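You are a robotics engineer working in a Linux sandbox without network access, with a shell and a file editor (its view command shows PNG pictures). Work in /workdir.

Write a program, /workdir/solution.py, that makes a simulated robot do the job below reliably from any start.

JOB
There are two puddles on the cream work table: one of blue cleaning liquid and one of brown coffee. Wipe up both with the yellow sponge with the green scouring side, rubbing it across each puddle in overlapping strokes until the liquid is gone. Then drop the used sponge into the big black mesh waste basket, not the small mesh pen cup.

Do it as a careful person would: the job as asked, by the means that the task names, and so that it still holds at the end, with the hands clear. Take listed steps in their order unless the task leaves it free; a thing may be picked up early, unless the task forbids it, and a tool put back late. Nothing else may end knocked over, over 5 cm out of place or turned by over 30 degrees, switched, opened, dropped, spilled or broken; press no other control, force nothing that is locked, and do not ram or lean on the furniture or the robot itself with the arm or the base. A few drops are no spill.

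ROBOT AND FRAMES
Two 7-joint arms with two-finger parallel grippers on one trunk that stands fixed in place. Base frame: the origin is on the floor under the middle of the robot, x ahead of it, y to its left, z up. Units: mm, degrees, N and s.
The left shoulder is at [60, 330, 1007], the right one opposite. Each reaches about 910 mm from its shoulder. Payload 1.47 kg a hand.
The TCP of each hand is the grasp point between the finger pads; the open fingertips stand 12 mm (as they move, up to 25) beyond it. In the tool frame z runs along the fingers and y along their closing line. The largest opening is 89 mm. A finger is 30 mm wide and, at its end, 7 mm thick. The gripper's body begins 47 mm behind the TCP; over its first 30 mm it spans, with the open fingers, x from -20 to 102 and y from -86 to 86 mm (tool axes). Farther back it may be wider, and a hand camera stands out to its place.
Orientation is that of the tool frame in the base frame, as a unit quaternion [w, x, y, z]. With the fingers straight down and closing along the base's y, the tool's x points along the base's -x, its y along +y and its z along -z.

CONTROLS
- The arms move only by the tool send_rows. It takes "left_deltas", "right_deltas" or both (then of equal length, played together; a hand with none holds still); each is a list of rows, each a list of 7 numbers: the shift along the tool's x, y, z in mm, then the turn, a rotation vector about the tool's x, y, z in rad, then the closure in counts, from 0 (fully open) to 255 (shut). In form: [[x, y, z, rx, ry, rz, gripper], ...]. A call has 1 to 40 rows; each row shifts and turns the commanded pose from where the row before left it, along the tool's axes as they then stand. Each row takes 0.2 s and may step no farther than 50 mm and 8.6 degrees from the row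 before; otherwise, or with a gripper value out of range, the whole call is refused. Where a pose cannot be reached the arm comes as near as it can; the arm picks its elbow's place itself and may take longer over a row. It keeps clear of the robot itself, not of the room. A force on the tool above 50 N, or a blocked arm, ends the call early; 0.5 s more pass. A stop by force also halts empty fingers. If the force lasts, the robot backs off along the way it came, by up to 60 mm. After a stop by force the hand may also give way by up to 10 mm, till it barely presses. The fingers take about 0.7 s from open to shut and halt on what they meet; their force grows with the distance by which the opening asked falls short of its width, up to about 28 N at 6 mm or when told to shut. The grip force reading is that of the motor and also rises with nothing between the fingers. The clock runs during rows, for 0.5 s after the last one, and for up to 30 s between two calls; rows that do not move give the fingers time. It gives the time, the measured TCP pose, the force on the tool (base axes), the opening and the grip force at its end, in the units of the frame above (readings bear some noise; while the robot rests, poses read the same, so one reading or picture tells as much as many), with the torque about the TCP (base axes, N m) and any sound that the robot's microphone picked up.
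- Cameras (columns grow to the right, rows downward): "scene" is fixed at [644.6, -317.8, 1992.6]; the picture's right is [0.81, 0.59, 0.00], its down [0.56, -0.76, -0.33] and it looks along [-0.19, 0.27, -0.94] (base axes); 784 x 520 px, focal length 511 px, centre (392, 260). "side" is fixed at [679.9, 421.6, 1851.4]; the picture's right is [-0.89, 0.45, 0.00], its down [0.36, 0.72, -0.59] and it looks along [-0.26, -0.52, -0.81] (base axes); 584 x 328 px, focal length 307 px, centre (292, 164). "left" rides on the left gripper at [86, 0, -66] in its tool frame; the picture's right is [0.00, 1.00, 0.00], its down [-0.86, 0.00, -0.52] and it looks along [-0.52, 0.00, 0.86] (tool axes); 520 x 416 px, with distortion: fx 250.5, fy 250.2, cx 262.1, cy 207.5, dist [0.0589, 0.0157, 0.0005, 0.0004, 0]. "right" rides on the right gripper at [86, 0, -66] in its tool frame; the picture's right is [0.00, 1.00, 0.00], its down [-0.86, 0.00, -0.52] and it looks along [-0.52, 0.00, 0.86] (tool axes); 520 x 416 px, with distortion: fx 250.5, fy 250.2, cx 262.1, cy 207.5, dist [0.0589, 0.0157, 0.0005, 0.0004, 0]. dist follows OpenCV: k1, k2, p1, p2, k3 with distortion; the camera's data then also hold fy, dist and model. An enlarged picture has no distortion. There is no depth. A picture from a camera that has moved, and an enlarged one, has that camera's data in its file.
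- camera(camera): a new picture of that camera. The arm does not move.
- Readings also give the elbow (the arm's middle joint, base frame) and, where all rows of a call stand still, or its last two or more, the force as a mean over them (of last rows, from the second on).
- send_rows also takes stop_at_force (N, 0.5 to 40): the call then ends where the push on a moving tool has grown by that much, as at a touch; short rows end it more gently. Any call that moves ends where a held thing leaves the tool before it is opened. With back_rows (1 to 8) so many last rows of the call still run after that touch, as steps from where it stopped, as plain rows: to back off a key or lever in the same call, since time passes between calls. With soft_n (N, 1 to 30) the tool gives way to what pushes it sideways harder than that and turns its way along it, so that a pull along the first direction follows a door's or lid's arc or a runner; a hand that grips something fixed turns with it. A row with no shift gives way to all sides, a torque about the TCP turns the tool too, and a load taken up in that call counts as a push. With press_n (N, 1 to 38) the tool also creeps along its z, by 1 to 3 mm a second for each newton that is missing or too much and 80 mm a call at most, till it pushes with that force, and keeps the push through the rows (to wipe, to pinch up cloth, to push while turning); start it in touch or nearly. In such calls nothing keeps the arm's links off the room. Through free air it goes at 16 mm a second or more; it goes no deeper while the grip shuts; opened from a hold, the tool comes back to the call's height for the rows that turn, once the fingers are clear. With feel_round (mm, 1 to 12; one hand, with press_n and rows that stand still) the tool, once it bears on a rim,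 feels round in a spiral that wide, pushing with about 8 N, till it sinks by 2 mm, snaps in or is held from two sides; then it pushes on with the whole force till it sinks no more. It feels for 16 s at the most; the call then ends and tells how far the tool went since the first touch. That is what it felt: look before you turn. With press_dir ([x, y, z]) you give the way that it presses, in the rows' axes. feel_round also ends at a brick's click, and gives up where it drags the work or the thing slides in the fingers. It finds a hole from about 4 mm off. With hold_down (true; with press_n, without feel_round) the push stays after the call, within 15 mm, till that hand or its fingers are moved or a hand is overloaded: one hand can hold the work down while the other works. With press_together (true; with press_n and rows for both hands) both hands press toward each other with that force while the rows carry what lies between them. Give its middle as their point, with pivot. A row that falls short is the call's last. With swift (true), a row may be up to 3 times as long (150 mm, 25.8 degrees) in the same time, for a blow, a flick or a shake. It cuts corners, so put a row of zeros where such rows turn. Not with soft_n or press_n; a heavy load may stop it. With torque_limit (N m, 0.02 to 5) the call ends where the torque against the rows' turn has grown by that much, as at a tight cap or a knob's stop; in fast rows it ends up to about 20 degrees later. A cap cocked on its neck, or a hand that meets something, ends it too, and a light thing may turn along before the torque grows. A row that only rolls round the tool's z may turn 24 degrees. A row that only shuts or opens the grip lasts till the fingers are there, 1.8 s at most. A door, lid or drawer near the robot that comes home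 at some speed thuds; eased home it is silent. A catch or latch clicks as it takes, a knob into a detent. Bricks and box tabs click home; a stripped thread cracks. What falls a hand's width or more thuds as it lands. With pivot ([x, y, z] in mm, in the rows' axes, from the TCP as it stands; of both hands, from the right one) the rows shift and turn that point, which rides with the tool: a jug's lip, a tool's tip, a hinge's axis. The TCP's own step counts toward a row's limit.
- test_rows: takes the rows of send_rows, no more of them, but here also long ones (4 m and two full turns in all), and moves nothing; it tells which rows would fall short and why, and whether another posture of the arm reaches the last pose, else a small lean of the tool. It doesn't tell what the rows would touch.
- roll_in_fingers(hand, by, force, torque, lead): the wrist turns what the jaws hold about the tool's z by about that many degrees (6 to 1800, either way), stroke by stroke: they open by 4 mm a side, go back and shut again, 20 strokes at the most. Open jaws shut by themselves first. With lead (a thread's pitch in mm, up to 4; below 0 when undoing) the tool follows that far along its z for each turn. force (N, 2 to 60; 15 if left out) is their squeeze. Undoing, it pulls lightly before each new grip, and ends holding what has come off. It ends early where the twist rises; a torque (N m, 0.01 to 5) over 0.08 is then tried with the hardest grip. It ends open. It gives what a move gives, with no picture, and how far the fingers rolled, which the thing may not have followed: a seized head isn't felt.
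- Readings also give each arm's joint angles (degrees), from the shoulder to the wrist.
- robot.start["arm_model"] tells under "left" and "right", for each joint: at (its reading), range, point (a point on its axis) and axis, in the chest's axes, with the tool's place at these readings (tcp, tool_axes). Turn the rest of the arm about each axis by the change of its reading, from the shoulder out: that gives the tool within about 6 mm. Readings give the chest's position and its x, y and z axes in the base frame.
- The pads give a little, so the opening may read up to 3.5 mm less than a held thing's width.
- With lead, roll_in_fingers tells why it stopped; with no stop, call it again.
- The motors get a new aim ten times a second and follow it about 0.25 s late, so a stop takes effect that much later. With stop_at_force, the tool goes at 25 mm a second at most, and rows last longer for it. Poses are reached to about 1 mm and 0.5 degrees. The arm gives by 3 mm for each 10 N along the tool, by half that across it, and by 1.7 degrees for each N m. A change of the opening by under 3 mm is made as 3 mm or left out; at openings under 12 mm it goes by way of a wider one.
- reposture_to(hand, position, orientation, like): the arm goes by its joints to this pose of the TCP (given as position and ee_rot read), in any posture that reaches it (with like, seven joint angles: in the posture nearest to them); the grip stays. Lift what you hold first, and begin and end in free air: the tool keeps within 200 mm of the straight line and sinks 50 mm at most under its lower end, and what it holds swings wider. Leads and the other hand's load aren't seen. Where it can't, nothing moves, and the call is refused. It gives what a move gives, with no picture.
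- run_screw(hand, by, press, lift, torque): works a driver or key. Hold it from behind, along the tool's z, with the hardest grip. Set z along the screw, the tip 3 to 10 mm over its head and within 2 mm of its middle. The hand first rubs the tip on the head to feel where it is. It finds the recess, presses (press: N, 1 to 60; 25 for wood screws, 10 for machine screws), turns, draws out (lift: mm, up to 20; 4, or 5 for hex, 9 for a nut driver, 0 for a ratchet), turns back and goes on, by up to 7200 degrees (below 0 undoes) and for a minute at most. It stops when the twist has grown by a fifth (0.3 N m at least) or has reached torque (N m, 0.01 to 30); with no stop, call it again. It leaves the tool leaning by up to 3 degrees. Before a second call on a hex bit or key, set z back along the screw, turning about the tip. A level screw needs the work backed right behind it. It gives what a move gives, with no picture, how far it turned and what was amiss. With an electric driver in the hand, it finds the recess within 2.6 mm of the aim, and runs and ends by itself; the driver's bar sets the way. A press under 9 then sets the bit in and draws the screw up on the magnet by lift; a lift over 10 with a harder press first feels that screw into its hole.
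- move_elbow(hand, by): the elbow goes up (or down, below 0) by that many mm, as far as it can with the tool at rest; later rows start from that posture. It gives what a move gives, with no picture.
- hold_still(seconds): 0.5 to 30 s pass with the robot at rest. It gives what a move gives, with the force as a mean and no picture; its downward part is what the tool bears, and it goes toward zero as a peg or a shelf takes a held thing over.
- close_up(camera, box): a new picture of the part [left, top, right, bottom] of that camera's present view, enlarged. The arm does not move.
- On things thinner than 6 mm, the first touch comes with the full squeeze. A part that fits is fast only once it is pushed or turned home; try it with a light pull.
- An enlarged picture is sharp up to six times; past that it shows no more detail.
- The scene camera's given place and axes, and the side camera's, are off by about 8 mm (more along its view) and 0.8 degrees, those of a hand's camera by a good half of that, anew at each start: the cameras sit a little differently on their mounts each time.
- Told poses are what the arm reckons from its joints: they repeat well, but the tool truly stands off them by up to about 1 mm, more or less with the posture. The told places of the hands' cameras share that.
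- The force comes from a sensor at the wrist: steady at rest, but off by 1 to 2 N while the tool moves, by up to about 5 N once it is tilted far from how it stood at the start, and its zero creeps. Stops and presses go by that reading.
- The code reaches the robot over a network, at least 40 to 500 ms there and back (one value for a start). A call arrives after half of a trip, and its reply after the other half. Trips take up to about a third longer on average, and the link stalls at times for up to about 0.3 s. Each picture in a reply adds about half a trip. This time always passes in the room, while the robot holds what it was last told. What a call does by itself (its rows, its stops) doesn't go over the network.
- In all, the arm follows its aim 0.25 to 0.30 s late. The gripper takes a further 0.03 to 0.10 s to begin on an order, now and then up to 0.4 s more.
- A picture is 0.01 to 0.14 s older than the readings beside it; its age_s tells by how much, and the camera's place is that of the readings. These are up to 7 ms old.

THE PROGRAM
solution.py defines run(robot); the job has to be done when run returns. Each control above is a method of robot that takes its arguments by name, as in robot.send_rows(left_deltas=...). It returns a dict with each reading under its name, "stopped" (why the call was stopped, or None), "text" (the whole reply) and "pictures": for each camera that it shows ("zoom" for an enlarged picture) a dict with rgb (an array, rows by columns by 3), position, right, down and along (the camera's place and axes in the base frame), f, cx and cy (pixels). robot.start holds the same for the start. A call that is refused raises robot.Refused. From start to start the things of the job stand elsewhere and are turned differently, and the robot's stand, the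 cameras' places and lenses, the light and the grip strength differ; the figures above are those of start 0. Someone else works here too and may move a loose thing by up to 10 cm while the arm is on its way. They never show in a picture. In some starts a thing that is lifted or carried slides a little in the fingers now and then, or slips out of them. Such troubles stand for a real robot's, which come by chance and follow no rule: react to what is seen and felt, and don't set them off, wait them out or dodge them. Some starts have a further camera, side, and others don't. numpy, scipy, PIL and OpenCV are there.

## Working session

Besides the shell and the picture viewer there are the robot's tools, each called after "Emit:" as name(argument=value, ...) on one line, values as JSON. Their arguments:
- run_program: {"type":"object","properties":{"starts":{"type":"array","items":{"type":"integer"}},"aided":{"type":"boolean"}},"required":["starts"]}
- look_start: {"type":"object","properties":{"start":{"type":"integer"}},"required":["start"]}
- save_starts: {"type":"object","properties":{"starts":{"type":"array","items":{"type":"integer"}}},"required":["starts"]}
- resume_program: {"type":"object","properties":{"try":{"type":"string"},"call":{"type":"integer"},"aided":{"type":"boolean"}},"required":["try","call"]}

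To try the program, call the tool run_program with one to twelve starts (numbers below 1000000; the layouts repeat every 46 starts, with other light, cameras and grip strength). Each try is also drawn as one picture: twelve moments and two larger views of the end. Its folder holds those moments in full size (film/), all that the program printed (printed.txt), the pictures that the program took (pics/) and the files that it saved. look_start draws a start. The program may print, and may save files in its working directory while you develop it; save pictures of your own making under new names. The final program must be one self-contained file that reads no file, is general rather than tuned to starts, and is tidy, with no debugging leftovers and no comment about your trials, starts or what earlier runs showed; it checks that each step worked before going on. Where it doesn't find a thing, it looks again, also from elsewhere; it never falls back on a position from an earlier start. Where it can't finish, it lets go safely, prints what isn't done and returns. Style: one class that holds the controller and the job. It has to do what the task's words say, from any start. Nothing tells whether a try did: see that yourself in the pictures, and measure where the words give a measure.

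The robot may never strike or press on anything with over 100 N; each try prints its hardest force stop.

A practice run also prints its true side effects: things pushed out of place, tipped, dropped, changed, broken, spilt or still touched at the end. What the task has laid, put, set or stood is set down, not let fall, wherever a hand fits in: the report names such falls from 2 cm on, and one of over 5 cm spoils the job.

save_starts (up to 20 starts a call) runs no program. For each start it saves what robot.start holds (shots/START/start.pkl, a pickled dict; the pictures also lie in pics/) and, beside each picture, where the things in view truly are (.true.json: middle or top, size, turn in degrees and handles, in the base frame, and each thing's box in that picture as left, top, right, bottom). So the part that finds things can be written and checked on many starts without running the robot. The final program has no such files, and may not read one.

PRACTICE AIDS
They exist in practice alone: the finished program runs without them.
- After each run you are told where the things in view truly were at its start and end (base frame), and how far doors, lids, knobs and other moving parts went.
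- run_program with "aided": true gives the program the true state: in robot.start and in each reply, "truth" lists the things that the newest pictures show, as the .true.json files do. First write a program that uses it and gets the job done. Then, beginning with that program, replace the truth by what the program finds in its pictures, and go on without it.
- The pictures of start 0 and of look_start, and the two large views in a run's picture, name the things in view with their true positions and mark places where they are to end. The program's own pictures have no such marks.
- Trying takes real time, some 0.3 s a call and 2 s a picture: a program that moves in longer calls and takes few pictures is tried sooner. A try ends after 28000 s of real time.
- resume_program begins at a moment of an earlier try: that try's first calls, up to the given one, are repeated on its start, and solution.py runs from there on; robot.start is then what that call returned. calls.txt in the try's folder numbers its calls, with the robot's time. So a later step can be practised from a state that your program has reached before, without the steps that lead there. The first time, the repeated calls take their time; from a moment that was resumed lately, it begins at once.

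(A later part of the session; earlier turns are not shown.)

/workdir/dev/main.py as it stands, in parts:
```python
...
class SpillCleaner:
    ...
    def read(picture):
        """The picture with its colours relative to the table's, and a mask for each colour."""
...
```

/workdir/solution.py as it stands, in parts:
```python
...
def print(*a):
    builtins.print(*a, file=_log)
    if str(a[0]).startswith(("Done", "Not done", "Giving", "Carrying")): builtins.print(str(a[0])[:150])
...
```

Emit:
run_program(starts=[184,202,145,237,150,196])

```text
start 184: the program ran to its end; ended at 141 s after 87 calls; force stops 0; side effects: none; picture: runs/016_start184/film.png
truly, at the start (base frame, mm): sponge middle [443.0, 40.0, 863.0]; waste paper basket middle [537.0, -224.0, 992.0], turned -88.0 degrees
truly, at the end (base frame, mm): sponge middle [566.0, -256.0, 867.0]; waste paper basket middle [537.0, -224.0, 992.0], turned -88.0 degrees; red fine liner middle [707.0, -65.0, 917.0], turned -90.0 degrees; blue fine liner middle [707.0, -93.0, 917.0], turned -90.0 degrees; top right small parts cabinet drawer middle [935.0, 354.0, 1095.0], slid to 0.0 (shut 0.0, open 125.0); second right small parts cabinet drawer middle [935.0, 354.0, 1022.0], slid to 0.0 (shut 0.0, open 125.0); pen stand middle [705.0, -135.0, 879.0], turned -90.0 degrees; hex key middle [669.0, 365.0, 849.0], turned -88.0 degrees
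truly, parts that move: top right small parts cabinet drawer slides from 0 (shut) to 125 (open) mm: 0 at the start, 0 to 0 on the way, 0 at the end; second right small parts cabinet drawer slides from 0 (shut) to 125 (open) mm: 0 at the start, 0 to 0 on the way, 0 at the end; third right small parts cabinet drawer slides from 0 (shut) to 125 (open) mm: 0 at the start, 0 to 0 on the way, 0 at the end; second third small parts cabinet drawer slides from 0 (shut) to 125 (open) mm: 0 at the start, 0 to 0 on the way, 0 at the end; plot key slides from 0 (shut) to 3 (open) mm: -0 at the start, -0 to -0 on the way, -0 at the end; ink pad lid turns from 0 (shut) to 170 (open) degrees: -0 at the start, -0 to -0 on the way, -0 at the end; bottom right small parts cabinet drawer slides from 0 (shut) to 125 (open) mm: 0 at the start, 0 to 0 on the way, 0 at the end; stop key slides from 0 (shut) to 3 (open) mm: -0 at the start, -0 to -0 on the way, -0 at the end
INJECT tumble 1 roll 9
Carrying on after a setback: injected tumble
Done.

start 202: the program ran to its end; ended at 169 s after 84 calls; force stops 0; side effects: none; picture: runs/016_start202/film.png
truly, at the start (base frame, mm): sponge middle [455.0, 171.0, 863.0]; waste paper basket middle [540.0, -250.0, 992.0], turned -90.0 degrees
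truly, at the end (base frame, mm): sponge middle [565.0, -271.0, 867.0]; waste paper basket middle [540.0, -250.0, 992.0], turned -90.0 degrees; red fine liner middle [707.0, -65.0, 917.0], turned -90.0 degrees; blue fine liner middle [707.0, -93.0, 917.0], turned -90.0 degrees; top right small parts cabinet drawer middle [935.0, 354.0, 1095.0], slid to 0.0 (shut 0.0, open 125.0); pen stand middle [705.0, -135.0, 879.0], turned -90.0 degrees; second right small parts cabinet drawer middle [935.0, 354.0, 1022.0], slid to 0.0 (shut 0.0, open 125.0)
truly, parts that move: top right small parts cabinet drawer slides from 0 (shut) to 125 (open) mm: 0 at the start, 0 to 0 on the way, 0 at the end; second right small parts cabinet drawer slides from 0 (shut) to 125 (open) mm: 0 at the start, 0 to 0 on the way, 0 at the end; top third small parts cabinet drawer slides from 0 (shut) to 125 (open) mm: 0 at the start, 0 to 0 on the way, 0 at the end; ink pad lid turns from 0 (shut) to 170 (open) degrees: -0 at the start, -0 to -0 on the way, -0 at the end; plot key slides from 0 (shut) to 3 (open) mm: -0 at the start, -0 to -0 on the way, -0 at the end; stop key slides from 0 (shut) to 3 (open) mm: -0 at the start, -0 to -0 on the way, -0 at the end; pen key slides from 0 (shut) to 3 (open) mm: -0 at the start, -0 to -0 on the way, -0 at the end; park key slides from 0 (shut) to 3 (open) mm: -0 at the start, -0 to -0 on the way, -0 at the end
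INJECT drop hold_over_basket/move 1 0.75
Carrying on after a setback: the held thing left the tool
Done.

start 145: the program ran to its end; ended at 142 s after 89 calls; force stops 0; side effects: none; picture: runs/016_start145/film.png
truly, at the start (base frame, mm): sponge middle [545.0, 155.0, 863.0]; waste paper basket middle [538.0, -243.0, 992.0], turned 1.0 degrees
truly, at the end (base frame, mm): sponge middle [552.0, -255.0, 867.0]; waste paper basket middle [538.0, -243.0, 992.0], turned 1.0 degrees; red fine liner middle [707.0, -65.0, 917.0], turned -90.0 degrees; blue fine liner middle [707.0, -93.0, 917.0], turned -90.0 degrees; top right small parts cabinet drawer middle [935.0, 354.0, 1095.0], slid to 0.0 (shut 0.0, open 125.0); pen stand middle [705.0, -135.0, 879.0], turned -90.0 degrees; second right small parts cabinet drawer middle [935.0, 354.0, 1022.0], slid to 0.0 (shut 0.0, open 125.0)
truly, parts that move: top right small parts cabinet drawer slides from 0 (shut) to 125 (open) mm: 0 at the start, 0 to 0 on the way, 0 at the end; second right small parts cabinet drawer slides from 0 (shut) to 125 (open) mm: 0 at the start, 0 to 0 on the way, 0 at the end; top third small parts cabinet drawer slides from 0 (shut) to 125 (open) mm: 0 at the start, 0 to 0 on the way, 0 at the end; third right small parts cabinet drawer slides from 0 (shut) to 125 (open) mm: 0 at the start, 0 to 0 on the way, 0 at the end; ink pad lid turns from 0 (shut) to 170 (open) degrees: -0 at the start, -0 to -0 on the way, -0 at the end; bottom right small parts cabinet drawer slides from 0 (shut) to 125 (open) mm: 0 at the start, 0 to 0 on the way, 0 at the end; plot key slides from 0 (shut) to 3 (open) mm: -0 at the start, -0 to -0 on the way, -0 at the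 end; stop key slides from 0 (shut) to 3 (open) mm: -0 at the start, -0 to -0 on the way, -0 at the end
INJECT tumble 2 roll 9
Carrying on after a setback: injected tumble
Done.

start 237: the program ran to its end; ended at 123 s after 84 calls; force stops 0; side effects: none; picture: runs/016_start237/film.png
truly, at the start (base frame, mm): sponge middle [545.0, 155.0, 863.0]; waste paper basket middle [542.0, -232.0, 992.0], turned -7.0 degrees
truly, at the end (base frame, mm): sponge middle [552.0, -279.0, 867.0]; waste paper basket middle [542.0, -232.0, 992.0], turned -7.0 degrees; red fine liner middle [707.0, -65.0, 917.0], turned -90.0 degrees; blue fine liner middle [707.0, -93.0, 917.0], turned -90.0 degrees; top right small parts cabinet drawer middle [935.0, 354.0, 1095.0], slid to 0.0 (shut 0.0, open 125.0); pen stand middle [705.0, -135.0, 879.0], turned -90.0 degrees
truly, parts that move: top right small parts cabinet drawer slides from 0 (shut) to 125 (open) mm: 0 at the start, 0 to 0 on the way, 0 at the end; second right small parts cabinet drawer slides from 0 (shut) to 125 (open) mm: 0 at the start, 0 to 0 on the way, 0 at the end; ink pad lid turns from 0 (shut) to 170 (open) degrees: -0 at the start, -0 to -0 on the way, -0 at the end; third right small parts cabinet drawer slides from 0 (shut) to 125 (open) mm: 0 at the start, 0 to 0 on the way, 0 at the end; bottom right small parts cabinet drawer slides from 0 (shut) to 125 (open) mm: 0 at the start, 0 to 0 on the way, 0 at the end; plot key slides from 0 (shut) to 3 (open) mm: -0 at the start, -0 to -0 on the way, -0 at the end; stop key slides from 0 (shut) to 3 (open) mm: -0 at the start, -0 to -0 on the way, -0 at the end; pen key slides from 0 (shut) to 3 (open) mm: -0 at the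 start, -0 to -0 on the way, -0 at the end
INJECT drop hold_over_basket/move 1 0.75
Carrying on after a setback: the held thing left the tool
Done.

start 150: the program ran to its end; ended at 136 s after 84 calls; force stops 0; side effects: none; picture: runs/016_start150/film.png
truly, at the start (base frame, mm): sponge middle [531.0, 203.0, 863.0]; waste paper basket middle [567.0, -156.0, 992.0], turned 175.0 degrees
truly, at the end (base frame, mm): sponge middle [586.0, -194.0, 867.0]; waste paper basket middle [567.0, -156.0, 992.0], turned 175.0 degrees; nut middle [941.0, 384.0, 1082.0], turned -50.0 degrees; red fine liner middle [757.0, -15.0, 917.0], turned -90.0 degrees; blue fine liner middle [757.0, -43.0, 917.0], turned -90.0 degrees; top right small parts cabinet drawer middle [985.0, 404.0, 1095.0], slid to 0.0 (shut 0.0, open 125.0); second right small parts cabinet drawer middle [985.0, 404.0, 1022.0], slid to 0.0 (shut 0.0, open 125.0); pen stand middle [755.0, -85.0, 879.0], turned -90.0 degrees; hex key middle [719.0, 415.0, 849.0], turned -88.0 degrees; rubber stamp middle [965.0, 195.0, 886.0], turned -87.0 degrees
truly, parts that move: top right small parts cabinet drawer slides from 0 (shut) to 125 (open) mm: 0 at the start, 0 to 0 on the way, 0 at the end; second right small parts cabinet drawer slides from 0 (shut) to 125 (open) mm: 0 at the start, 0 to 0 on the way, 0 at the end; third right small parts cabinet drawer slides from 0 (shut) to 125 (open) mm: 0 at the start, 0 to 0 on the way, 0 at the end; plot key slides from 0 (shut) to 3 (open) mm: -0 at the start, -0 to -0 on the way, -0 at the end; ink pad lid turns from 0 (shut) to 170 (open) degrees: -0 at the start, -0 to -0 on the way, -0 at the end; stop key slides from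 0 (shut) to 3 (open) mm: -0 at the start, -0 to -0 on the way, -0 at the end; pen key slides from 0 (shut) to 3 (open) mm: -0 at the start, -0 to -0 on the way, -0 at the end; bottom right small parts cabinet drawer slides from 0 (shut) to 125 (open) mm: 0 at the start, 0 to 0 on the way, 0 at the end
INJECT drop hold_over_basket/move 1 0.78
Carrying on after a setback: the held thing left the tool
Done.

start 196: the program ran to its end; ended at 138 s after 87 calls; force stops 0; side effects: none; picture: runs/016_start196/film.png
truly, at the start (base frame, mm): sponge middle [531.0, 203.0, 863.0]; waste paper basket middle [567.0, -156.0, 992.0], turned 175.0 degrees
truly, at the end (base frame, mm): sponge middle [605.0, -177.0, 867.0]; waste paper basket middle [567.0, -156.0, 992.0], turned 175.0 degrees; red fine liner middle [757.0, -15.0, 917.0], turned -90.0 degrees; blue fine liner middle [757.0, -43.0, 917.0], turned -90.0 degrees; top right small parts cabinet drawer middle [985.0, 404.0, 1095.0], slid to 0.0 (shut 0.0, open 125.0); second right small parts cabinet drawer middle [985.0, 404.0, 1022.0], slid to 0.0 (shut 0.0, open 125.0); hex key middle [719.0, 415.0, 849.0], turned -88.0 degrees; pen stand middle [755.0, -85.0, 879.0], turned -90.0 degrees
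truly, parts that move: top right small parts cabinet drawer slides from 0 (shut) to 125 (open) mm: 0 at the start, 0 to 0 on the way, 0 at the end; second right small parts cabinet drawer slides from 0 (shut) to 125 (open) mm: 0 at the start, 0 to 0 on the way, 0 at the end; top third small parts cabinet drawer slides from 0 (shut) to 125 (open) mm: 0 at the start, 0 to 0 on the way, 0 at the end; plot key slides from 0 (shut) to 3 (open) mm: -0 at the start, -0 to -0 on the way, -0 at the end; ink pad lid turns from 0 (shut) to 170 (open) degrees: -0 at the start, -0 to -0 on the way, -0 at the end; stop key slides from 0 (shut) to 3 (open) mm: -0 at the start, -0 to -0 on the way, -0 at the end; pen key slides from 0 (shut) to 3 (open) mm: -0 at the start, -0 to -0 on the way, -0 at the end; third right small parts cabinet drawer slides from 0 (shut) to 125 (open) mm: 0 at the start, 0 to 0 on the way, 0 at the end
INJECT tumble 2 roll 9
Carrying on after a setback: injected tumble
Done.
```

```bash
cd /workdir && for d in runs/016_*; do echo "== $d"; grep -n -E "INJECT|DROPPED|find_sponge|Carrying|take_sponge|STOP|SOUND" $d/log.txt | cut -c1-210; done
```

```text
== runs/016_start145
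1:INJECT ['tumble', '2', 'roll', '9']
9:  15.2 find_sponge -> ([545.2 145.3], 174.9, 60.2, False)
11:  18.5 find_sponge -> ([546.3 156.1], 175.8, 63.0, False)
16:  25.9 find_sponge -> ([549.  155.6], 175.9, 59.7, False)
19:  30.1 take_sponge() -> None | p[542.3, 155.3, 928.7] F[-0.4, 0.1, -0.1] w41.1 g6.1 q[7, -2, 14, 135, -17, 24, 31]
29:   SOUND ['heard: thud']
32:   DROPPED at [ 633.1  124.1 1016.6]
33:Carrying on after a setback: injected tumble
36:  76.4 find_sponge -> ([651.7 122.7], 56.0, 56.0, False)
38:  80.5 find_sponge -> ([637.1 109. ], 74.1, 45.0, True)
41:  82.2 find_sponge -> ([644.5 109.9], 74.5, 41.2, True)
45:  87.8 find_sponge -> None
46:  87.8 find_sponge -> ([580.9 125. ], 162.7, 75.7, False)
48:  92.7 find_sponge -> ([590.  136.9], 163.4, 59.9, False)
52:  96.9 find_sponge -> ([591.7 137.3], 164.1, 59.0, False)
56: 100.8 take_sponge() -> None | p[586.6, 137.4, 928.9] F[-0.7, 0.0, -0.1] w39.6 g7.0 q[21, 6, -1, 126, -4, 23, 7]
74:   SOUND ['heard: thud']
== runs/016_start150
1:INJECT ['drop', 'hold_over_basket/move', '1', '0.78']
9:  15.6 find_sponge -> ([533.8 201.2], 133.1, 62.5, False)
11:  19.2 find_sponge -> ([530.7 199.4], 132.7, 62.7, False)
16:  27.9 find_sponge -> ([529.9 200.1], 133.4, 63.2, False)
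19:  31.1 take_sponge() -> None | p[528.1, 202.5, 930.2] F[0.3, -0.2, -0.4] w41.2 g6.4 q[30, -6, -19, 137, 26, 30, -56]
45:   SOUND ['heard: thud']
46:   DROPPED at [ 606.4  -39.3 1228.5]
47:Carrying on after a setback: the held thing left the tool
55: 102.5 find_sponge -> ([522.9 130.6], 122.1, 62.8, False)
57: 108.1 find_sponge -> ([520.2 129.3], 121.1, 61.2, False)
61: 112.7 find_sponge -> ([519.6 130.3], 121.1, 62.5, False)
65: 116.0 take_sponge() -> None | p[518.4, 133.7, 929.9] F[0.0, 0.1, -0.3] w40.7 g6.8 q[18, -3, 2, 133, 30, 34, -62]
71:   SOUND ['heard: thud']
== runs/016_start184
1:INJECT ['tumble', '1', 'roll', '9']
9:  15.2 find_sponge -> ([446.7  45.8], 85.4, 63.1, False)
11:  19.3 find_sponge -> ([442.3  39. ], 85.4, 62.6, False)
16:  27.6 find_sponge -> ([443.3  41.1], 85.5, 65.2, False)
19:  31.8 take_sponge() -> None | p[443.5, 42.3, 928.7] F[0.0, 0.0, 0.2] w39.9 g6.1 q[26, -1, 3, 129, 32, 47, -87]
21:   SOUND ['heard: thud']
24:   DROPPED at [ 634.1  141.6 1015.9]
25:Carrying on after a setback: injected tumble
28:  48.2 find_sponge -> ([654.6 157.6], 63.8, 49.3, False)
30:  52.4 find_sponge -> ([637.6 126.2], 63.2, 44.0, True)
34:  57.9 find_sponge -> None
35:  57.9 find_sponge -> ([580.8 132.6], 165.3, 76.4, False)
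37:  62.1 find_sponge -> ([590.3 157.6], 167.0, 62.3, False)
41:  66.3 find_sponge -> ([590.1 158.5], 167.2, 64.1, False)
45:  69.3 take_sponge() -> None | p[586.1, 158.1, 928.5] F[0.1, 0.1, -0.2] w40.2 g6.5 q[31, 5, -12, 128, -4, 23, 9]
71:   SOUND ['heard: thud']
== runs/016_start196
1:INJECT ['tumble', '2', 'roll', '9']
9:  15.2 find_sponge -> ([522.8 209.3], 134.4, 62.1, False)
11:  18.6 find_sponge -> ([533.3 196. ], 133.3, 62.4, False)
16:  26.3 find_sponge -> ([533.7 195.6], 132.6, 61.5, False)
19:  29.3 take_sponge() -> None | p[530.7, 198.6, 928.3] F[1.2, 0.0, -0.7] w40.9 g6.8 q[25, -5, -12, 137, 26, 30, -55]
29:   SOUND ['heard: thud']
32:   DROPPED at [ 678.1  186.3 1016.4]
33:Carrying on after a setback: injected tumble
36:  74.3 find_sponge -> ([693.3 199.8], 81.5, 53.4, False)
38:  78.9 find_sponge -> ([699.9 188.2], 79.1, 83.3, True)
42:  84.6 find_sponge -> ([621.9 193.7], 170.8, 71.6, False)
44:  89.6 find_sponge -> ([637.2 188.5], 169.6, 60.6, False)
48:  94.0 find_sponge -> ([637.8 188.5], 169.8, 60.8, False)
52:  96.8 take_sponge() -> None | p[633.8, 189.3, 927.2] F[0.8, 0.0, -0.6] w41.2 g6.4 q[17, 11, -3, 120, -3, 24, 6]
70:   SOUND ['heard: thud']
== runs/016_start202
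1:INJECT ['drop', 'hold_over_basket/move', '1', '0.75']
9:  18.3 find_sponge -> ([452.6 154.2], 23.7, 60.6, False)
11:  23.8 find_sponge -> ([456.2 170.5], 22.7, 62.9, False)
16:  35.9 find_sponge -> ([454.8 169.8], 22.3, 72.2, False)
19:  40.2 take_sponge() -> None | p[452.0, 168.5, 929.5] F[-0.2, -0.1, -0.1] w41.1 g6.1 q[9, -16, 20, 146, -23, 36, 69]
45:   SOUND ['heard: thud']
46:   DROPPED at [ 572.7  -95.5 1227.9]
47:Carrying on after a setback: the held thing left the tool
55: 126.3 find_sponge -> ([517.7 114.6], 20.2, 60.4, False)
57: 134.7 find_sponge -> ([520.6 123.7], 18.9, 66.6, False)
61: 140.7 find_sponge -> ([520.5 124.3], 18.7, 72.2, False)
65: 144.9 take_sponge() -> None | p[517.6, 122.4, 928.8] F[0.1, -0.1, -0.1] w40.7 g6.1 q[28, -1, 2, 130, -31, 37, 71]
71:   SOUND ['heard: thud']
== runs/016_start237
1:INJECT ['drop', 'hold_over_basket/move', '1', '0.75']
9:  14.6 find_sponge -> ([ 562.3 -527.3], 179.3, 32.4, False)
10:  14.6 find_sponge -> ([539.9 163.7], 175.4, 59.1, False)
12:  17.6 find_sponge -> ([544.6 154.5], 175.6, 63.3, False)
17:  24.3 find_sponge -> ([548.  154.6], 175.7, 59.6, False)
20:  27.1 take_sponge() -> None | p[540.3, 155.1, 929.5] F[0.3, -0.2, -0.1] w40.0 g6.8 q[9, -2, 12, 135, -16, 24, 30]
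46:   SOUND ['heard: thud']
47:   DROPPED at [ 572.3  -89.8 1227.6]
48:Carrying on after a setback: the held thing left the tool
56:  92.4 find_sponge -> ([553.4 -75.1], 141.6, 58.4, False)
58:  97.0 find_sponge -> ([552.9 -57.3], 141.7, 61.0, False)
62: 103.4 find_sponge -> ([555.6 -58. ], 141.7, 59.5, False)
66: 106.8 take_sponge() -> None | p[549.3, -55.0, 929.0] F[0.7, 0.5, -0.2] w40.0 g6.2 q[31, 17, 7, 112, -4, 26, 2]
72:   SOUND ['heard: thud']
```

View /workdir/runs/016_start145/film.png

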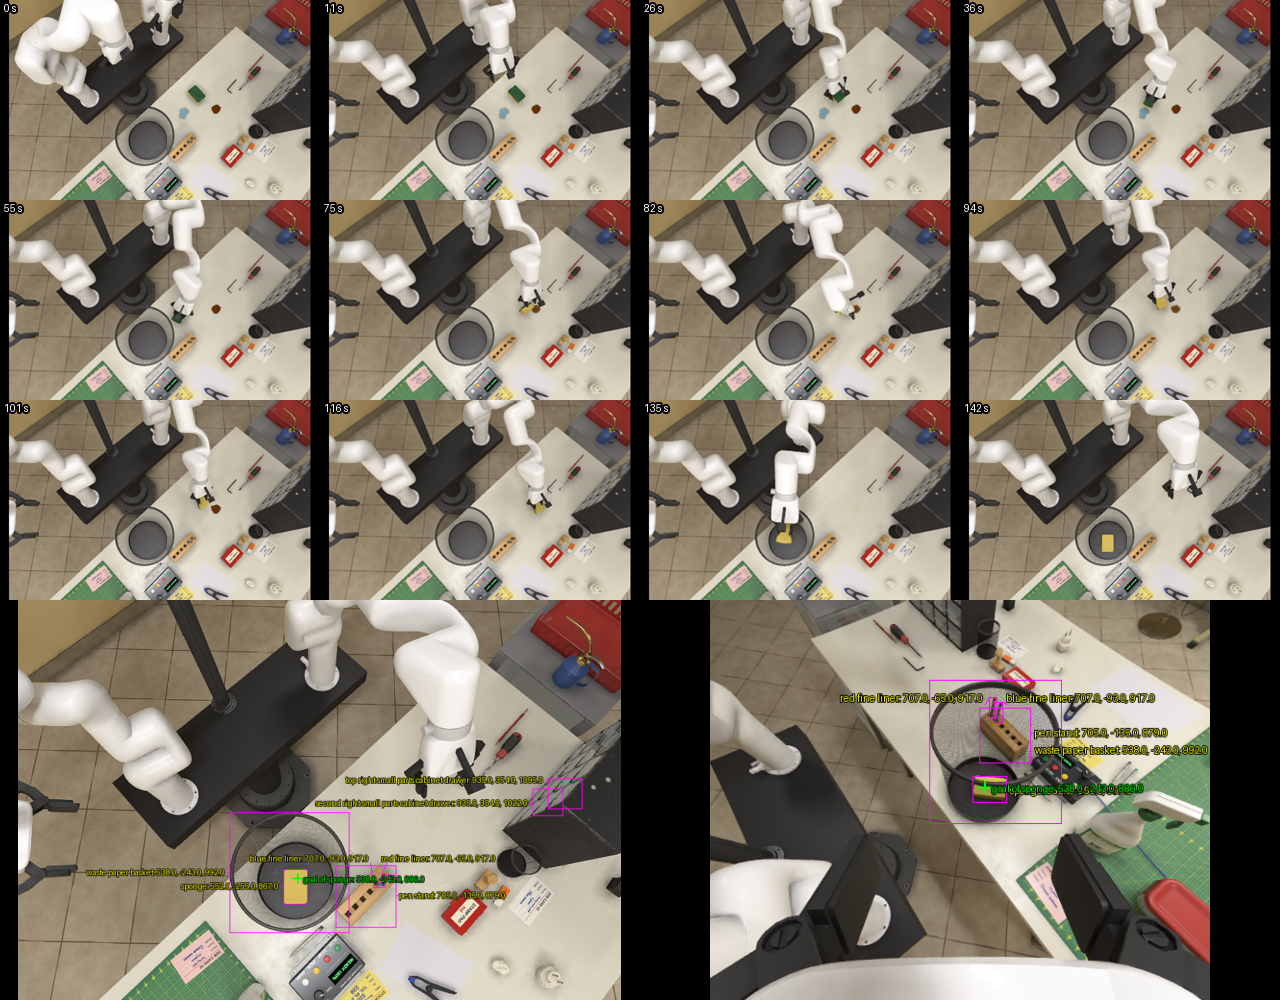

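```bash
cd /workdir && cp dev/main.py solution.py && cp dev/main.py dev/main_v3.py && python -m pyflakes solution.py 2>&1 | head; python -c "import ast;ast.parse(open('solution.py').read());print('ok')"; grep -n -i -E "open\(|truth|debug|pickle|imwrite|start [0-9]" solution.py; md5sum solution.py
```

```text
python3.13: No module named pyflakes
ok
ddf086ce8725d84650902192a3678bbe  solution.py
```

Emit:
run_program(starts=[20,21,22,23,24,25,26,27,28,29,30,31])

```text
start 20: the program ran to its end; ended at 100 s after 59 calls; force stops 0; side effects: none; picture: runs/017_start20/film.png
truly, at the start (base frame, mm): sponge middle [590.0, 303.0, 863.0]; waste paper basket middle [590.0, -250.0, 992.0], turned -90.0 degrees
truly, at the end (base frame, mm): sponge middle [592.0, -250.0, 867.0]; waste paper basket middle [590.0, -250.0, 992.0], turned -90.0 degrees; red fine liner middle [757.0, -65.0, 917.0], turned -90.0 degrees; blue fine liner middle [757.0, -93.0, 917.0], turned -90.0 degrees; top right small parts cabinet drawer middle [985.0, 354.0, 1095.0], slid to 0.0 (shut 0.0, open 125.0); pen stand middle [755.0, -135.0, 879.0], turned -90.0 degrees; second right small parts cabinet drawer middle [985.0, 354.0, 1022.0], slid to 0.0 (shut 0.0, open 125.0)
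truly, parts that move: top right small parts cabinet drawer slides from 0 (shut) to 125 (open) mm: 0 at the start, 0 to 0 on the way, 0 at the end; second right small parts cabinet drawer slides from 0 (shut) to 125 (open) mm: 0 at the start, 0 to 0 on the way, 0 at the end; top third small parts cabinet drawer slides from 0 (shut) to 125 (open) mm: 0 at the start, 0 to 0 on the way, 0 at the end; third right small parts cabinet drawer slides from 0 (shut) to 125 (open) mm: 0 at the start, 0 to 0 on the way, 0 at the end; bottom right small parts cabinet drawer slides from 0 (shut) to 125 (open) mm: 0 at the start, 0 to 0 on the way, 0 at the end; third third small parts cabinet drawer slides from 0 (shut) to 125 (open) mm: 0 at the start, 0 to 0 on the way, 0 at the end; second third small parts cabinet drawer slides from 0 (shut) to 125 (open) mm: 0 at the start, 0 to 0 on the way, 0 at the end; bottom third small parts cabinet drawer slides from 0 (shut) to 125 (open) mm: 0 at the start, 0 to 0 on the way, 0 at the end
Done.

start 21: the program ran to its end; ended at 105 s after 59 calls; force stops 0; side effects: none; picture: runs/017_start21/film.png
truly, at the start (base frame, mm): sponge middle [493.0, 186.0, 863.0]; waste paper basket middle [517.0, -189.0, 992.0], turned -178.0 degrees
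truly, at the end (base frame, mm): sponge middle [517.0, -195.0, 867.0]; waste paper basket middle [517.0, -189.0, 992.0], turned -178.0 degrees; red fine liner middle [707.0, -15.0, 917.0], turned -90.0 degrees; blue fine liner middle [707.0, -43.0, 917.0], turned -90.0 degrees; top right small parts cabinet drawer middle [935.0, 404.0, 1095.0], slid to 0.0 (shut 0.0, open 125.0); pen stand middle [705.0, -85.0, 879.0], turned -90.0 degrees
truly, parts that move: top right small parts cabinet drawer slides from 0 (shut) to 125 (open) mm: 0 at the start, 0 to 0 on the way, 0 at the end; second right small parts cabinet drawer slides from 0 (shut) to 125 (open) mm: 0 at the start, 0 to 0 on the way, 0 at the end; ink pad lid turns from 0 (shut) to 170 (open) degrees: -0 at the start, -0 to -0 on the way, -0 at the end; plot key slides from 0 (shut) to 3 (open) mm: -0 at the start, -0 to -0 on the way, -0 at the end; stop key slides from 0 (shut) to 3 (open) mm: -0 at the start, -0 to -0 on the way, -0 at the end; pen key slides from 0 (shut) to 3 (open) mm: -0 at the start, -0 to -0 on the way, -0 at the end; park key slides from 0 (shut) to 3 (open) mm: -0 at the start, -0 to -0 on the way, -0 at the end; third right small parts cabinet drawer slides from 0 (shut) to 125 (open) mm: 0 at the start, 0 to 0 on the way, 0 at the end
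Done.

start 22: the program ran to its end; ended at 103 s after 59 calls; force stops 0; side effects: none; picture: runs/017_start22/film.png
truly, at the start (base frame, mm): sponge middle [621.0, 204.0, 863.0]; waste paper basket middle [640.0, -200.0, 992.0], turned -90.0 degrees
truly, at the end (base frame, mm): sponge middle [660.0, -208.0, 867.0]; waste paper basket middle [640.0, -200.0, 992.0], turned -90.0 degrees; red fine liner middle [807.0, -15.0, 917.0], turned -90.0 degrees; blue fine liner middle [807.0, -43.0, 917.0], turned -90.0 degrees; pen stand middle [805.0, -85.0, 879.0], turned -90.0 degrees; rubber stamp middle [1015.0, 195.0, 886.0], turned -87.0 degrees
truly, parts that move: third right small parts cabinet drawer slides from 0 (shut) to 125 (open) mm: 0 at the start, 0 to 0 on the way, 0 at the end; second right small parts cabinet drawer slides from 0 (shut) to 125 (open) mm: 0 at the start, 0 to 0 on the way, 0 at the end; second third small parts cabinet drawer slides from 0 (shut) to 125 (open) mm: 0 at the start, 0 to 0 on the way, 0 at the end; ink pad lid turns from 0 (shut) to 170 (open) degrees: -0 at the start, -0 to -0 on the way, -0 at the end; plot key slides from 0 (shut) to 3 (open) mm: -0 at the start, -0 to -0 on the way, -0 at the end; stop key slides from 0 (shut) to 3 (open) mm: -0 at the start, -0 to -0 on the way, -0 at the end; pen key slides from 0 (shut) to 3 (open) mm: -0 at the start, -0 to -0 on the way, -0 at the end; park key slides from 0 (shut) to 3 (open) mm: -0 at the start, -0 to -0 on the way, -0 at the end
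Done.

start 23: the program ran to its end; ended at 103 s after 60 calls; force stops 0; side effects: none; picture: runs/017_start23/film.png
truly, at the start (base frame, mm): sponge middle [560.0, 274.0, 863.0]; waste paper basket middle [604.0, -231.0, 992.0], turned 1.0 degrees
truly, at the end (base frame, mm): sponge middle [606.0, -236.0, 867.0]; waste paper basket middle [604.0, -231.0, 992.0], turned 1.0 degrees; red fine liner middle [807.0, -65.0, 917.0], turned -90.0 degrees; blue fine liner middle [807.0, -93.0, 917.0], turned -90.0 degrees; pen stand middle [805.0, -135.0, 879.0], turned -90.0 degrees; top right small parts cabinet drawer middle [1035.0, 354.0, 1095.0], slid to 0.0 (shut 0.0, open 125.0)
truly, parts that move: top right small parts cabinet drawer slides from 0 (shut) to 125 (open) mm: 0 at the start, 0 to 0 on the way, 0 at the end; second right small parts cabinet drawer slides from 0 (shut) to 125 (open) mm: 0 at the start, 0 to 0 on the way, 0 at the end; top third small parts cabinet drawer slides from 0 (shut) to 125 (open) mm: 0 at the start, 0 to 0 on the way, 0 at the end; third right small parts cabinet drawer slides from 0 (shut) to 125 (open) mm: 0 at the start, 0 to 0 on the way, 0 at the end; ink pad lid turns from 0 (shut) to 170 (open) degrees: -0 at the start, -0 to -0 on the way, -0 at the end; plot key slides from 0 (shut) to 3 (open) mm: -0 at the start, -0 to -0 on the way, -0 at the end; stop key slides from 0 (shut) to 3 (open) mm: -0 at the start, -0 to -0 on the way, -0 at the end; pen key slides from 0 (shut) to 3 (open) mm: -0 at the start, -0 to -0 on the way, -0 at the end
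Carrying on after a setback: the hand fell short of its goal
Done.

start 24: the program ran to its end; ended at 102 s after 59 calls; force stops 0; side effects: none; picture: runs/017_start24/film.png
truly, at the start (base frame, mm): sponge middle [527.0, 151.0, 863.0]; waste paper basket middle [556.0, -292.0, 992.0], turned -9.0 degrees
truly, at the end (base frame, mm): sponge middle [556.0, -301.0, 867.0]; waste paper basket middle [556.0, -293.0, 992.0], turned -9.0 degrees; red fine liner middle [757.0, -115.0, 917.0], turned -90.0 degrees; blue fine liner middle [757.0, -143.0, 917.0], turned -90.0 degrees; pen stand middle [755.0, -185.0, 879.0], turned -90.0 degrees; hex key middle [719.0, 315.0, 849.0], turned -88.0 degrees
truly, parts that move: third right small parts cabinet drawer slides from 0 (shut) to 125 (open) mm: 0 at the start, 0 to 0 on the way, 0 at the end; second right small parts cabinet drawer slides from 0 (shut) to 125 (open) mm: 0 at the start, 0 to 0 on the way, 0 at the end; ink pad lid turns from 0 (shut) to 170 (open) degrees: -0 at the start, -0 to -0 on the way, -0 at the end; plot key slides from 0 (shut) to 3 (open) mm: -0 at the start, -0 to -0 on the way, -0 at the end; stop key slides from 0 (shut) to 3 (open) mm: -0 at the start, -0 to -0 on the way, -0 at the end; pen key slides from 0 (shut) to 3 (open) mm: -0 at the start, -0 to -0 on the way, -0 at the end; park key slides from 0 (shut) to 3 (open) mm: -0 at the start, -0 to -0 on the way, -0 at the end; bottom right small parts cabinet drawer slides from 0 (shut) to 125 (open) mm: 0 at the start, 0 to 0 on the way, 0 at the end
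Done.

start 25: the program ran to its end; ended at 105 s after 60 calls; force stops 0; side effects: none; picture: runs/017_start25/film.png
truly, at the start (base frame, mm): sponge middle [570.0, 104.0, 863.0]; waste paper basket middle [575.0, -368.0, 992.0], turned -3.0 degrees
truly, at the end (base frame, mm): sponge middle [591.0, -392.0, 867.0]; waste paper basket middle [575.0, -368.0, 992.0], turned -3.0 degrees; red fine liner middle [757.0, -115.0, 917.0], turned -90.0 degrees; blue fine liner middle [757.0, -143.0, 917.0], turned -90.0 degrees; top right small parts cabinet drawer middle [985.0, 304.0, 1095.0], slid to 0.0 (shut 0.0, open 125.0); pen stand middle [755.0, -185.0, 879.0], turned -90.0 degrees
truly, parts that move: top right small parts cabinet drawer slides from 0 (shut) to 125 (open) mm: 0 at the start, 0 to 0 on the way, 0 at the end; second right small parts cabinet drawer slides from 0 (shut) to 125 (open) mm: 0 at the start, 0 to 0 on the way, 0 at the end; top third small parts cabinet drawer slides from 0 (shut) to 125 (open) mm: 0 at the start, 0 to 0 on the way, 0 at the end; third right small parts cabinet drawer slides from 0 (shut) to 125 (open) mm: 0 at the start, 0 to 0 on the way, 0 at the end; second third small parts cabinet drawer slides from 0 (shut) to 125 (open) mm: 0 at the start, 0 to 0 on the way, 0 at the end; ink pad lid turns from 0 (shut) to 170 (open) degrees: -0 at the start, -0 to -0 on the way, -0 at the end; plot key slides from 0 (shut) to 3 (open) mm: -0 at the start, -0 to -0 on the way, -0 at the end; stop key slides from 0 (shut) to 3 (open) mm: -0 at the start, -0 to -0 on the way, -0 at the end
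Carrying on after a setback: the hand fell short of its goal
Done.

start 26: the program ran to its end; ended at 97 s after 59 calls; force stops 0; side effects: none; picture: runs/017_start26/film.png
truly, at the start (base frame, mm): sponge middle [610.0, 361.0, 863.0]; waste paper basket middle [567.0, -317.0, 992.0], turned -84.0 degrees
truly, at the end (base frame, mm): sponge middle [598.0, -342.0, 867.0]; waste paper basket middle [567.0, -317.0, 992.0], turned -84.0 degrees; red fine liner middle [757.0, -65.0, 917.0], turned -90.0 degrees; blue fine liner middle [757.0, -93.0, 917.0], turned -90.0 degrees; pen stand middle [755.0, -135.0, 879.0], turned -90.0 degrees
truly, parts that move: third right small parts cabinet drawer slides from 0 (shut) to 125 (open) mm: 0 at the start, 0 to 0 on the way, 0 at the end; second right small parts cabinet drawer slides from 0 (shut) to 125 (open) mm: 0 at the start, 0 to 0 on the way, 0 at the end; third third small parts cabinet drawer slides from 0 (shut) to 125 (open) mm: 0 at the start, 0 to 0 on the way, 0 at the end; bottom right small parts cabinet drawer slides from 0 (shut) to 125 (open) mm: 0 at the start, 0 to 0 on the way, 0 at the end; bottom third small parts cabinet drawer slides from 0 (shut) to 125 (open) mm: 0 at the start, 0 to 0 on the way, 0 at the end; bottom second small parts cabinet drawer slides from 0 (shut) to 125 (open) mm: 0 at the start, 0 to 0 on the way, 0 at the end; ink pad lid turns from 0 (shut) to 170 (open) degrees: -0 at the start, -0 to -0 on the way, -0 at the end; plot key slides from 0 (shut) to 3 (open) mm: -0 at the start, -0 to -0 on the way, -0 at the end
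Done.

start 27: the program ran to its end; ended at 112 s after 59 calls; force stops 0; side effects: none; picture: runs/017_start27/film.png
truly, at the start (base frame, mm): sponge middle [643.0, 318.0, 863.0]; waste paper basket middle [614.0, -132.0, 992.0], turned 93.0 degrees
truly, at the end (base frame, mm): sponge middle [572.0, -103.0, 867.0]; waste paper basket middle [614.0, -132.0, 992.0], turned 93.0 degrees; red fine liner middle [807.0, -15.0, 917.0], turned -90.0 degrees; top right small parts cabinet drawer middle [1035.0, 404.0, 1095.0], slid to 0.0 (shut 0.0, open 125.0); blue fine liner middle [807.0, -43.0, 917.0], turned -90.0 degrees; hex key middle [769.0, 415.0, 849.0], turned -88.0 degrees; rubber stamp middle [1015.0, 195.0, 886.0], turned -87.0 degrees
truly, parts that move: top right small parts cabinet drawer slides from 0 (shut) to 125 (open) mm: 0 at the start, 0 to 0 on the way, 0 at the end; second right small parts cabinet drawer slides from 0 (shut) to 125 (open) mm: 0 at the start, 0 to 0 on the way, 0 at the end; third right small parts cabinet drawer slides from 0 (shut) to 125 (open) mm: 0 at the start, 0 to 0 on the way, 0 at the end; bottom right small parts cabinet drawer slides from 0 (shut) to 125 (open) mm: 0 at the start, 0 to 0 on the way, 0 at the end; bottom third small parts cabinet drawer slides from 0 (shut) to 125 (open) mm: 0 at the start, 0 to 0 on the way, 0 at the end; ink pad lid turns from 0 (shut) to 170 (open) degrees: -0 at the start, -0 to -0 on the way, -0 at the end; plot key slides from 0 (shut) to 3 (open) mm: -0 at the start, -0 to -0 on the way, -0 at the end; stop key slides from 0 (shut) to 3 (open) mm: -0 at the start, -0 to -0 on the way, -0 at the end
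Done.

start 28: the program ran to its end; ended at 114 s after 60 calls; force stops 0; side effects: none; picture: runs/017_start28/film.png
truly, at the start (base frame, mm): sponge middle [682.0, 337.0, 863.0]; waste paper basket middle [640.0, -250.0, 992.0], turned -90.0 degrees
truly, at the end (base frame, mm): sponge middle [647.0, -272.0, 867.0]; waste paper basket middle [640.0, -250.0, 992.0], turned -90.0 degrees; red fine liner middle [807.0, -65.0, 917.0], turned -90.0 degrees; blue fine liner middle [807.0, -93.0, 917.0], turned -90.0 degrees; pen stand middle [805.0, -135.0, 879.0], turned -90.0 degrees; top right small parts cabinet drawer middle [1035.0, 354.0, 1095.0], slid to 0.0 (shut 0.0, open 125.0)
truly, parts that move: top right small parts cabinet drawer slides from 0 (shut) to 125 (open) mm: 0 at the start, 0 to 0 on the way, 0 at the end; second right small parts cabinet drawer slides from 0 (shut) to 125 (open) mm: 0 at the start, 0 to 0 on the way, 0 at the end; top third small parts cabinet drawer slides from 0 (shut) to 125 (open) mm: 0 at the start, 0 to 0 on the way, 0 at the end; third right small parts cabinet drawer slides from 0 (shut) to 125 (open) mm: 0 at the start, 0 to 0 on the way, 0 at the end; bottom right small parts cabinet drawer slides from 0 (shut) to 125 (open) mm: 0 at the start, 0 to 0 on the way, 0 at the end; second third small parts cabinet drawer slides from 0 (shut) to 125 (open) mm: 0 at the start, 0 to 0 on the way, 0 at the end; third third small parts cabinet drawer slides from 0 (shut) to 125 (open) mm: 0 at the start, 0 to 0 on the way, 0 at the end; bottom third small parts cabinet drawer slides from 0 (shut) to 125 (open) mm: 0 at the start, 0 to 0 on the way, 0 at the end
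Carrying on after a setback: the hand fell short of its goal
Done.

start 29: the program ran to its end; ended at 102 s after 60 calls; force stops 0; side effects: none; picture: runs/017_start29/film.png
truly, at the start (base frame, mm): sponge middle [591.0, 243.0, 863.0]; waste paper basket middle [549.0, -296.0, 992.0], turned 88.0 degrees
truly, at the end (base frame, mm): sponge middle [554.0, -305.0, 867.0]; waste paper basket middle [549.0, -296.0, 992.0], turned 88.0 degrees; red fine liner middle [757.0, -115.0, 917.0], turned -90.0 degrees; blue fine liner middle [757.0, -143.0, 917.0], turned -90.0 degrees; top right small parts cabinet drawer middle [985.0, 304.0, 1095.0], slid to 0.0 (shut 0.0, open 125.0); pen stand middle [755.0, -185.0, 879.0], turned -90.0 degrees; second right small parts cabinet drawer middle [985.0, 304.0, 1022.0], slid to 0.0 (shut 0.0, open 125.0)
truly, parts that move: top right small parts cabinet drawer slides from 0 (shut) to 125 (open) mm: 0 at the start, 0 to 0 on the way, 0 at the end; second right small parts cabinet drawer slides from 0 (shut) to 125 (open) mm: 0 at the start, 0 to 0 on the way, 0 at the end; top third small parts cabinet drawer slides from 0 (shut) to 125 (open) mm: 0 at the start, 0 to 0 on the way, 0 at the end; third right small parts cabinet drawer slides from 0 (shut) to 125 (open) mm: 0 at the start, 0 to 0 on the way, 0 at the end; second third small parts cabinet drawer slides from 0 (shut) to 125 (open) mm: 0 at the start, 0 to 0 on the way, 0 at the end; bottom right small parts cabinet drawer slides from 0 (shut) to 125 (open) mm: 0 at the start, 0 to 0 on the way, 0 at the end; third third small parts cabinet drawer slides from 0 (shut) to 125 (open) mm: 0 at the start, 0 to 0 on the way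, 0 at the end; bottom third small parts cabinet drawer slides from 0 (shut) to 125 (open) mm: 0 at the start, 0 to 0 on the way, 0 at the end
Done.

start 30: the program ran to its end; ended at 116 s after 59 calls; force stops 0; side effects: none; picture: runs/017_start30/film.png
truly, at the start (base frame, mm): sponge middle [573.0, 214.0, 863.0]; waste paper basket middle [590.0, -200.0, 992.0], turned -90.0 degrees
truly, at the end (base frame, mm): sponge middle [597.0, -216.0, 867.0]; waste paper basket middle [590.0, -200.0, 992.0], turned -90.0 degrees; red fine liner middle [757.0, -15.0, 917.0], turned -90.0 degrees; blue fine liner middle [757.0, -43.0, 917.0], turned -90.0 degrees; pen stand middle [755.0, -85.0, 879.0], turned -90.0 degrees; top right small parts cabinet drawer middle [985.0, 404.0, 1095.0], slid to 0.0 (shut 0.0, open 125.0); second right small parts cabinet drawer middle [985.0, 404.0, 1022.0], slid to 0.0 (shut 0.0, open 125.0)
truly, parts that move: top right small parts cabinet drawer slides from 0 (shut) to 125 (open) mm: 0 at the start, 0 to 0 on the way, 0 at the end; second right small parts cabinet drawer slides from 0 (shut) to 125 (open) mm: 0 at the start, 0 to 0 on the way, 0 at the end; top third small parts cabinet drawer slides from 0 (shut) to 125 (open) mm: 0 at the start, 0 to 0 on the way, 0 at the end; third right small parts cabinet drawer slides from 0 (shut) to 125 (open) mm: 0 at the start, 0 to 0 on the way, 0 at the end; ink pad lid turns from 0 (shut) to 170 (open) degrees: -0 at the start, -0 to -0 on the way, -0 at the end; plot key slides from 0 (shut) to 3 (open) mm: -0 at the start, -0 to -0 on the way, -0 at the end; stop key slides from 0 (shut) to 3 (open) mm: -0 at the start, -0 to -0 on the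 way, -0 at the end; pen key slides from 0 (shut) to 3 (open) mm: -0 at the start, -0 to -0 on the way, -0 at the end
Done.

start 31: the program ran to its end; ended at 100 s after 60 calls; force stops 0; side effects: none; picture: runs/017_start31/film.png
truly, at the start (base frame, mm): sponge middle [520.0, 257.0, 863.0]; waste paper basket middle [590.0, -300.0, 992.0], turned -90.0 degrees
truly, at the end (base frame, mm): sponge middle [628.0, -323.0, 867.0]; waste paper basket middle [590.0, -300.0, 992.0], turned -90.0 degrees; red fine liner middle [757.0, -115.0, 917.0], turned -90.0 degrees; blue fine liner middle [757.0, -143.0, 917.0], turned -90.0 degrees; pen stand middle [755.0, -185.0, 879.0], turned -90.0 degrees; top right small parts cabinet drawer middle [985.0, 304.0, 1095.0], slid to 0.0 (shut 0.0, open 125.0)
truly, parts that move: top right small parts cabinet drawer slides from 0 (shut) to 125 (open) mm: 0 at the start, 0 to 0 on the way, 0 at the end; second right small parts cabinet drawer slides from 0 (shut) to 125 (open) mm: 0 at the start, 0 to 0 on the way, 0 at the end; top third small parts cabinet drawer slides from 0 (shut) to 125 (open) mm: 0 at the start, 0 to 0 on the way, 0 at the end; third right small parts cabinet drawer slides from 0 (shut) to 125 (open) mm: 0 at the start, 0 to 0 on the way, 0 at the end; ink pad lid turns from 0 (shut) to 170 (open) degrees: -0 at the start, -0 to -0 on the way, -0 at the end; plot key slides from 0 (shut) to 3 (open) mm: -0 at the start, -0 to -0 on the way, -0 at the end; stop key slides from 0 (shut) to 3 (open) mm: -0 at the start, -0 to -0 on the way, -0 at the end; pen key slides from 0 (shut) to 3 (open) mm: -0 at the start, -0 to -0 on the way, -0 at the end
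Carrying on after a setback: the hand fell short of its goal
Done.
```

```bash
cd /workdir && ls runs/017_start23; tail -22 runs/017_start23/calls.txt | cut -c1-260; echo; tail -14 runs/017_start31/calls.txt | cut -c1-260; echo; tail -14 runs/017_start30/calls.txt | cut -c1-260; grep -l "fell short" runs/*/log.txt runs/*/printed.txt
```

```text
calls.txt
film
film.png
pics
printed.txt
solution.py
39 65.2 s send_rows
40 73.9 s send_rows
41 80.7 s send_rows
42 82.5 s send_rows
43 84.2 s send_rows
44 84.4 s camera
45 85.8 s send_rows
46 85.9 s camera
47 86.1 s camera
48 86.4 s camera
49 86.6 s camera
50 88.6 s send_rows
51 88.7 s camera
52 93.5 s send_rows
53 93.6 s camera
54 93.8 s camera
55 94.0 s camera
56 95.9 s send_rows
57 97.5 s send_rows
58 97.6 s camera
59 101.0 s send_rows
60 102.7 s send_rows

47 83.2 s camera
48 83.4 s camera
49 83.5 s camera
50 85.5 s send_rows
51 85.5 s camera
52 91.0 s send_rows
53 91.1 s camera
54 91.2 s camera
55 91.3 s camera
56 94.1 s send_rows
57 96.3 s send_rows
58 96.3 s camera
59 98.9 s send_rows
60 99.7 s send_rows

46 97.9 s camera
47 98.3 s camera
48 98.8 s camera
49 99.2 s camera
50 102.4 s send_rows
51 102.7 s camera
52 107.7 s send_rows
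53 107.9 s camera
54 108.3 s camera
55 108.8 s camera
56 111.0 s send_rows
57 112.9 s send_rows
58 113.2 s camera
59 116.1 s send_rows
runs/013_start149/log.txt
runs/013_start152/log.txt
runs/013_start149/printed.txt
runs/013_start152/printed.txt
runs/017_start23/printed.txt
runs/017_start25/printed.txt
runs/017_start28/printed.txt
runs/017_start31/printed.txt
```

```bash
cd /workdir && ls runs/017_start23/pics | tr '\n' ' '; ls runs/017_start23/film | tr '\n' ' '; cat dev/pics.py; cat dev/geo.py; grep -n -B6 -A3 "fell short" runs/013_start149/log.txt | cut -c1-200
```

```text
000_left.json 000_left.png 000_right.json 000_right.png 000_scene.json 000_scene.png 000_side.json 000_side.png 003_right.json 003_right.png 006_left.json 006_left.png 008_left.json 008_left.png 010_scene.json 010_scene.png 011_right.json 011_right.png 012_side.json 012_side.png 014_left.json 014_left.png 021_left.json 021_left.png 025_left.json 025_left.png 026_scene.json 026_scene.png 027_right.json 027_right.png 028_side.json 028_side.png 030_left.json 030_left.png 040_scene.json 040_scene.png 041_right.json 041_right.png 042_side.json 042_side.png 044_left.json 044_left.png 054_left.json 054_left.png 057_left.json 057_left.png 058_scene.json 058_scene.png 059_right.json 059_right.png 060_side.json 060_side.png 062_left.json 062_left.png 065_scene.json 065_scene.png 066_right.json 066_right.png 067_side.json 067_side.png 070_left.json 070_left.png 00_0s.png 01_12s.png 02_16s.png 03_26s.png 04_37s.png 05_54s.png 06_58s.png 07_74s.png 08_86s.png 09_93s.png 10_94s.png 11_103s.png import sys,glob,cv2,os
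from geo import tile
run=sys.argv[1];pats=sys.argv[3:]
fs=sorted(sum([glob.glob(f'/workdir/runs/{run}*/pics/{p}.png') for p in pats],[]))
tile([cv2.imread(f)[:,:,::-1] for f in fs],int(sys.argv[2]),'/workdir/view/a.png',[os.path.basename(f)[:-4] for f in fs])
print(len(fs))
import pickle,cv2,json,numpy as np
def load(s): return pickle.load(open(f'/workdir/shots/{s}/start.pkl','rb'))
def truth(s): return json.load(open(f'/workdir/shots/{s}/pics/000_scene.true.json'))['things']
def project(c,P):
    d=np.asarray(P,float)-c['position']
    z=d@np.asarray(c['along']);x=d@np.asarray(c['right'])/z;y=d@np.asarray(c['down'])/z
    if c.get('dist') is not None:
        k1,k2,p1,p2,k3=c['dist'];r2=x*x+y*y;g=1+k1*r2+k2*r2**2+k3*r2**3
        x,y=x*g+2*p1*x*y+p2*(r2+2*x*x),y*g+p1*(r2+2*y*y)+2*p2*x*y
    return np.stack([c['f']*x+c['cx'],c.get('fy',c['f'])*y+c['cy']],-1)
def ortho(c,z,x0,x1,y0,y1,res):
    X,Y=np.meshgrid(np.arange(x1,x0,-res),np.arange(y1,y0,-res),indexing='ij')
    uv=project(c,np.stack([X,Y,np.full_like(X,z,dtype=float)],-1)).astype(np.float32)
    return cv2.remap(c['rgb'],uv[...,0]-.5,uv[...,1]-.5,cv2.INTER_LINEAR)
def tile(ims,cols,name,labels=None):
    h=max(i.shape[0] for i in ims);w=max(i.shape[1] for i in ims)
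    rows=(len(ims)+cols-1)//cols
    out=np.zeros((rows*h,cols*w,3),np.uint8)
    for k,i in enumerate(ims):
        i=np.ascontiguousarray(i[:,:,::-1]) if i.ndim==3 else cv2.cvtColor(i,cv2.COLOR_GRAY2BGR)
        if labels is not None: cv2.putText(i,str(labels[k]),(5,20),0,0.6,(0,0,255),2)
        out[k//cols*h:k//cols*h+i.shape[0],k%cols*w:k%cols*w+i.shape[1]]=i
    cv2.imwrite(name,out)
1-INJECT ['blind', '3', 'noside']
2:Giving up: the hand fell short of its goal
3-Not done: wiping up the blue puddle, wiping up the coffee puddle, dropping the sponge into the basket
```

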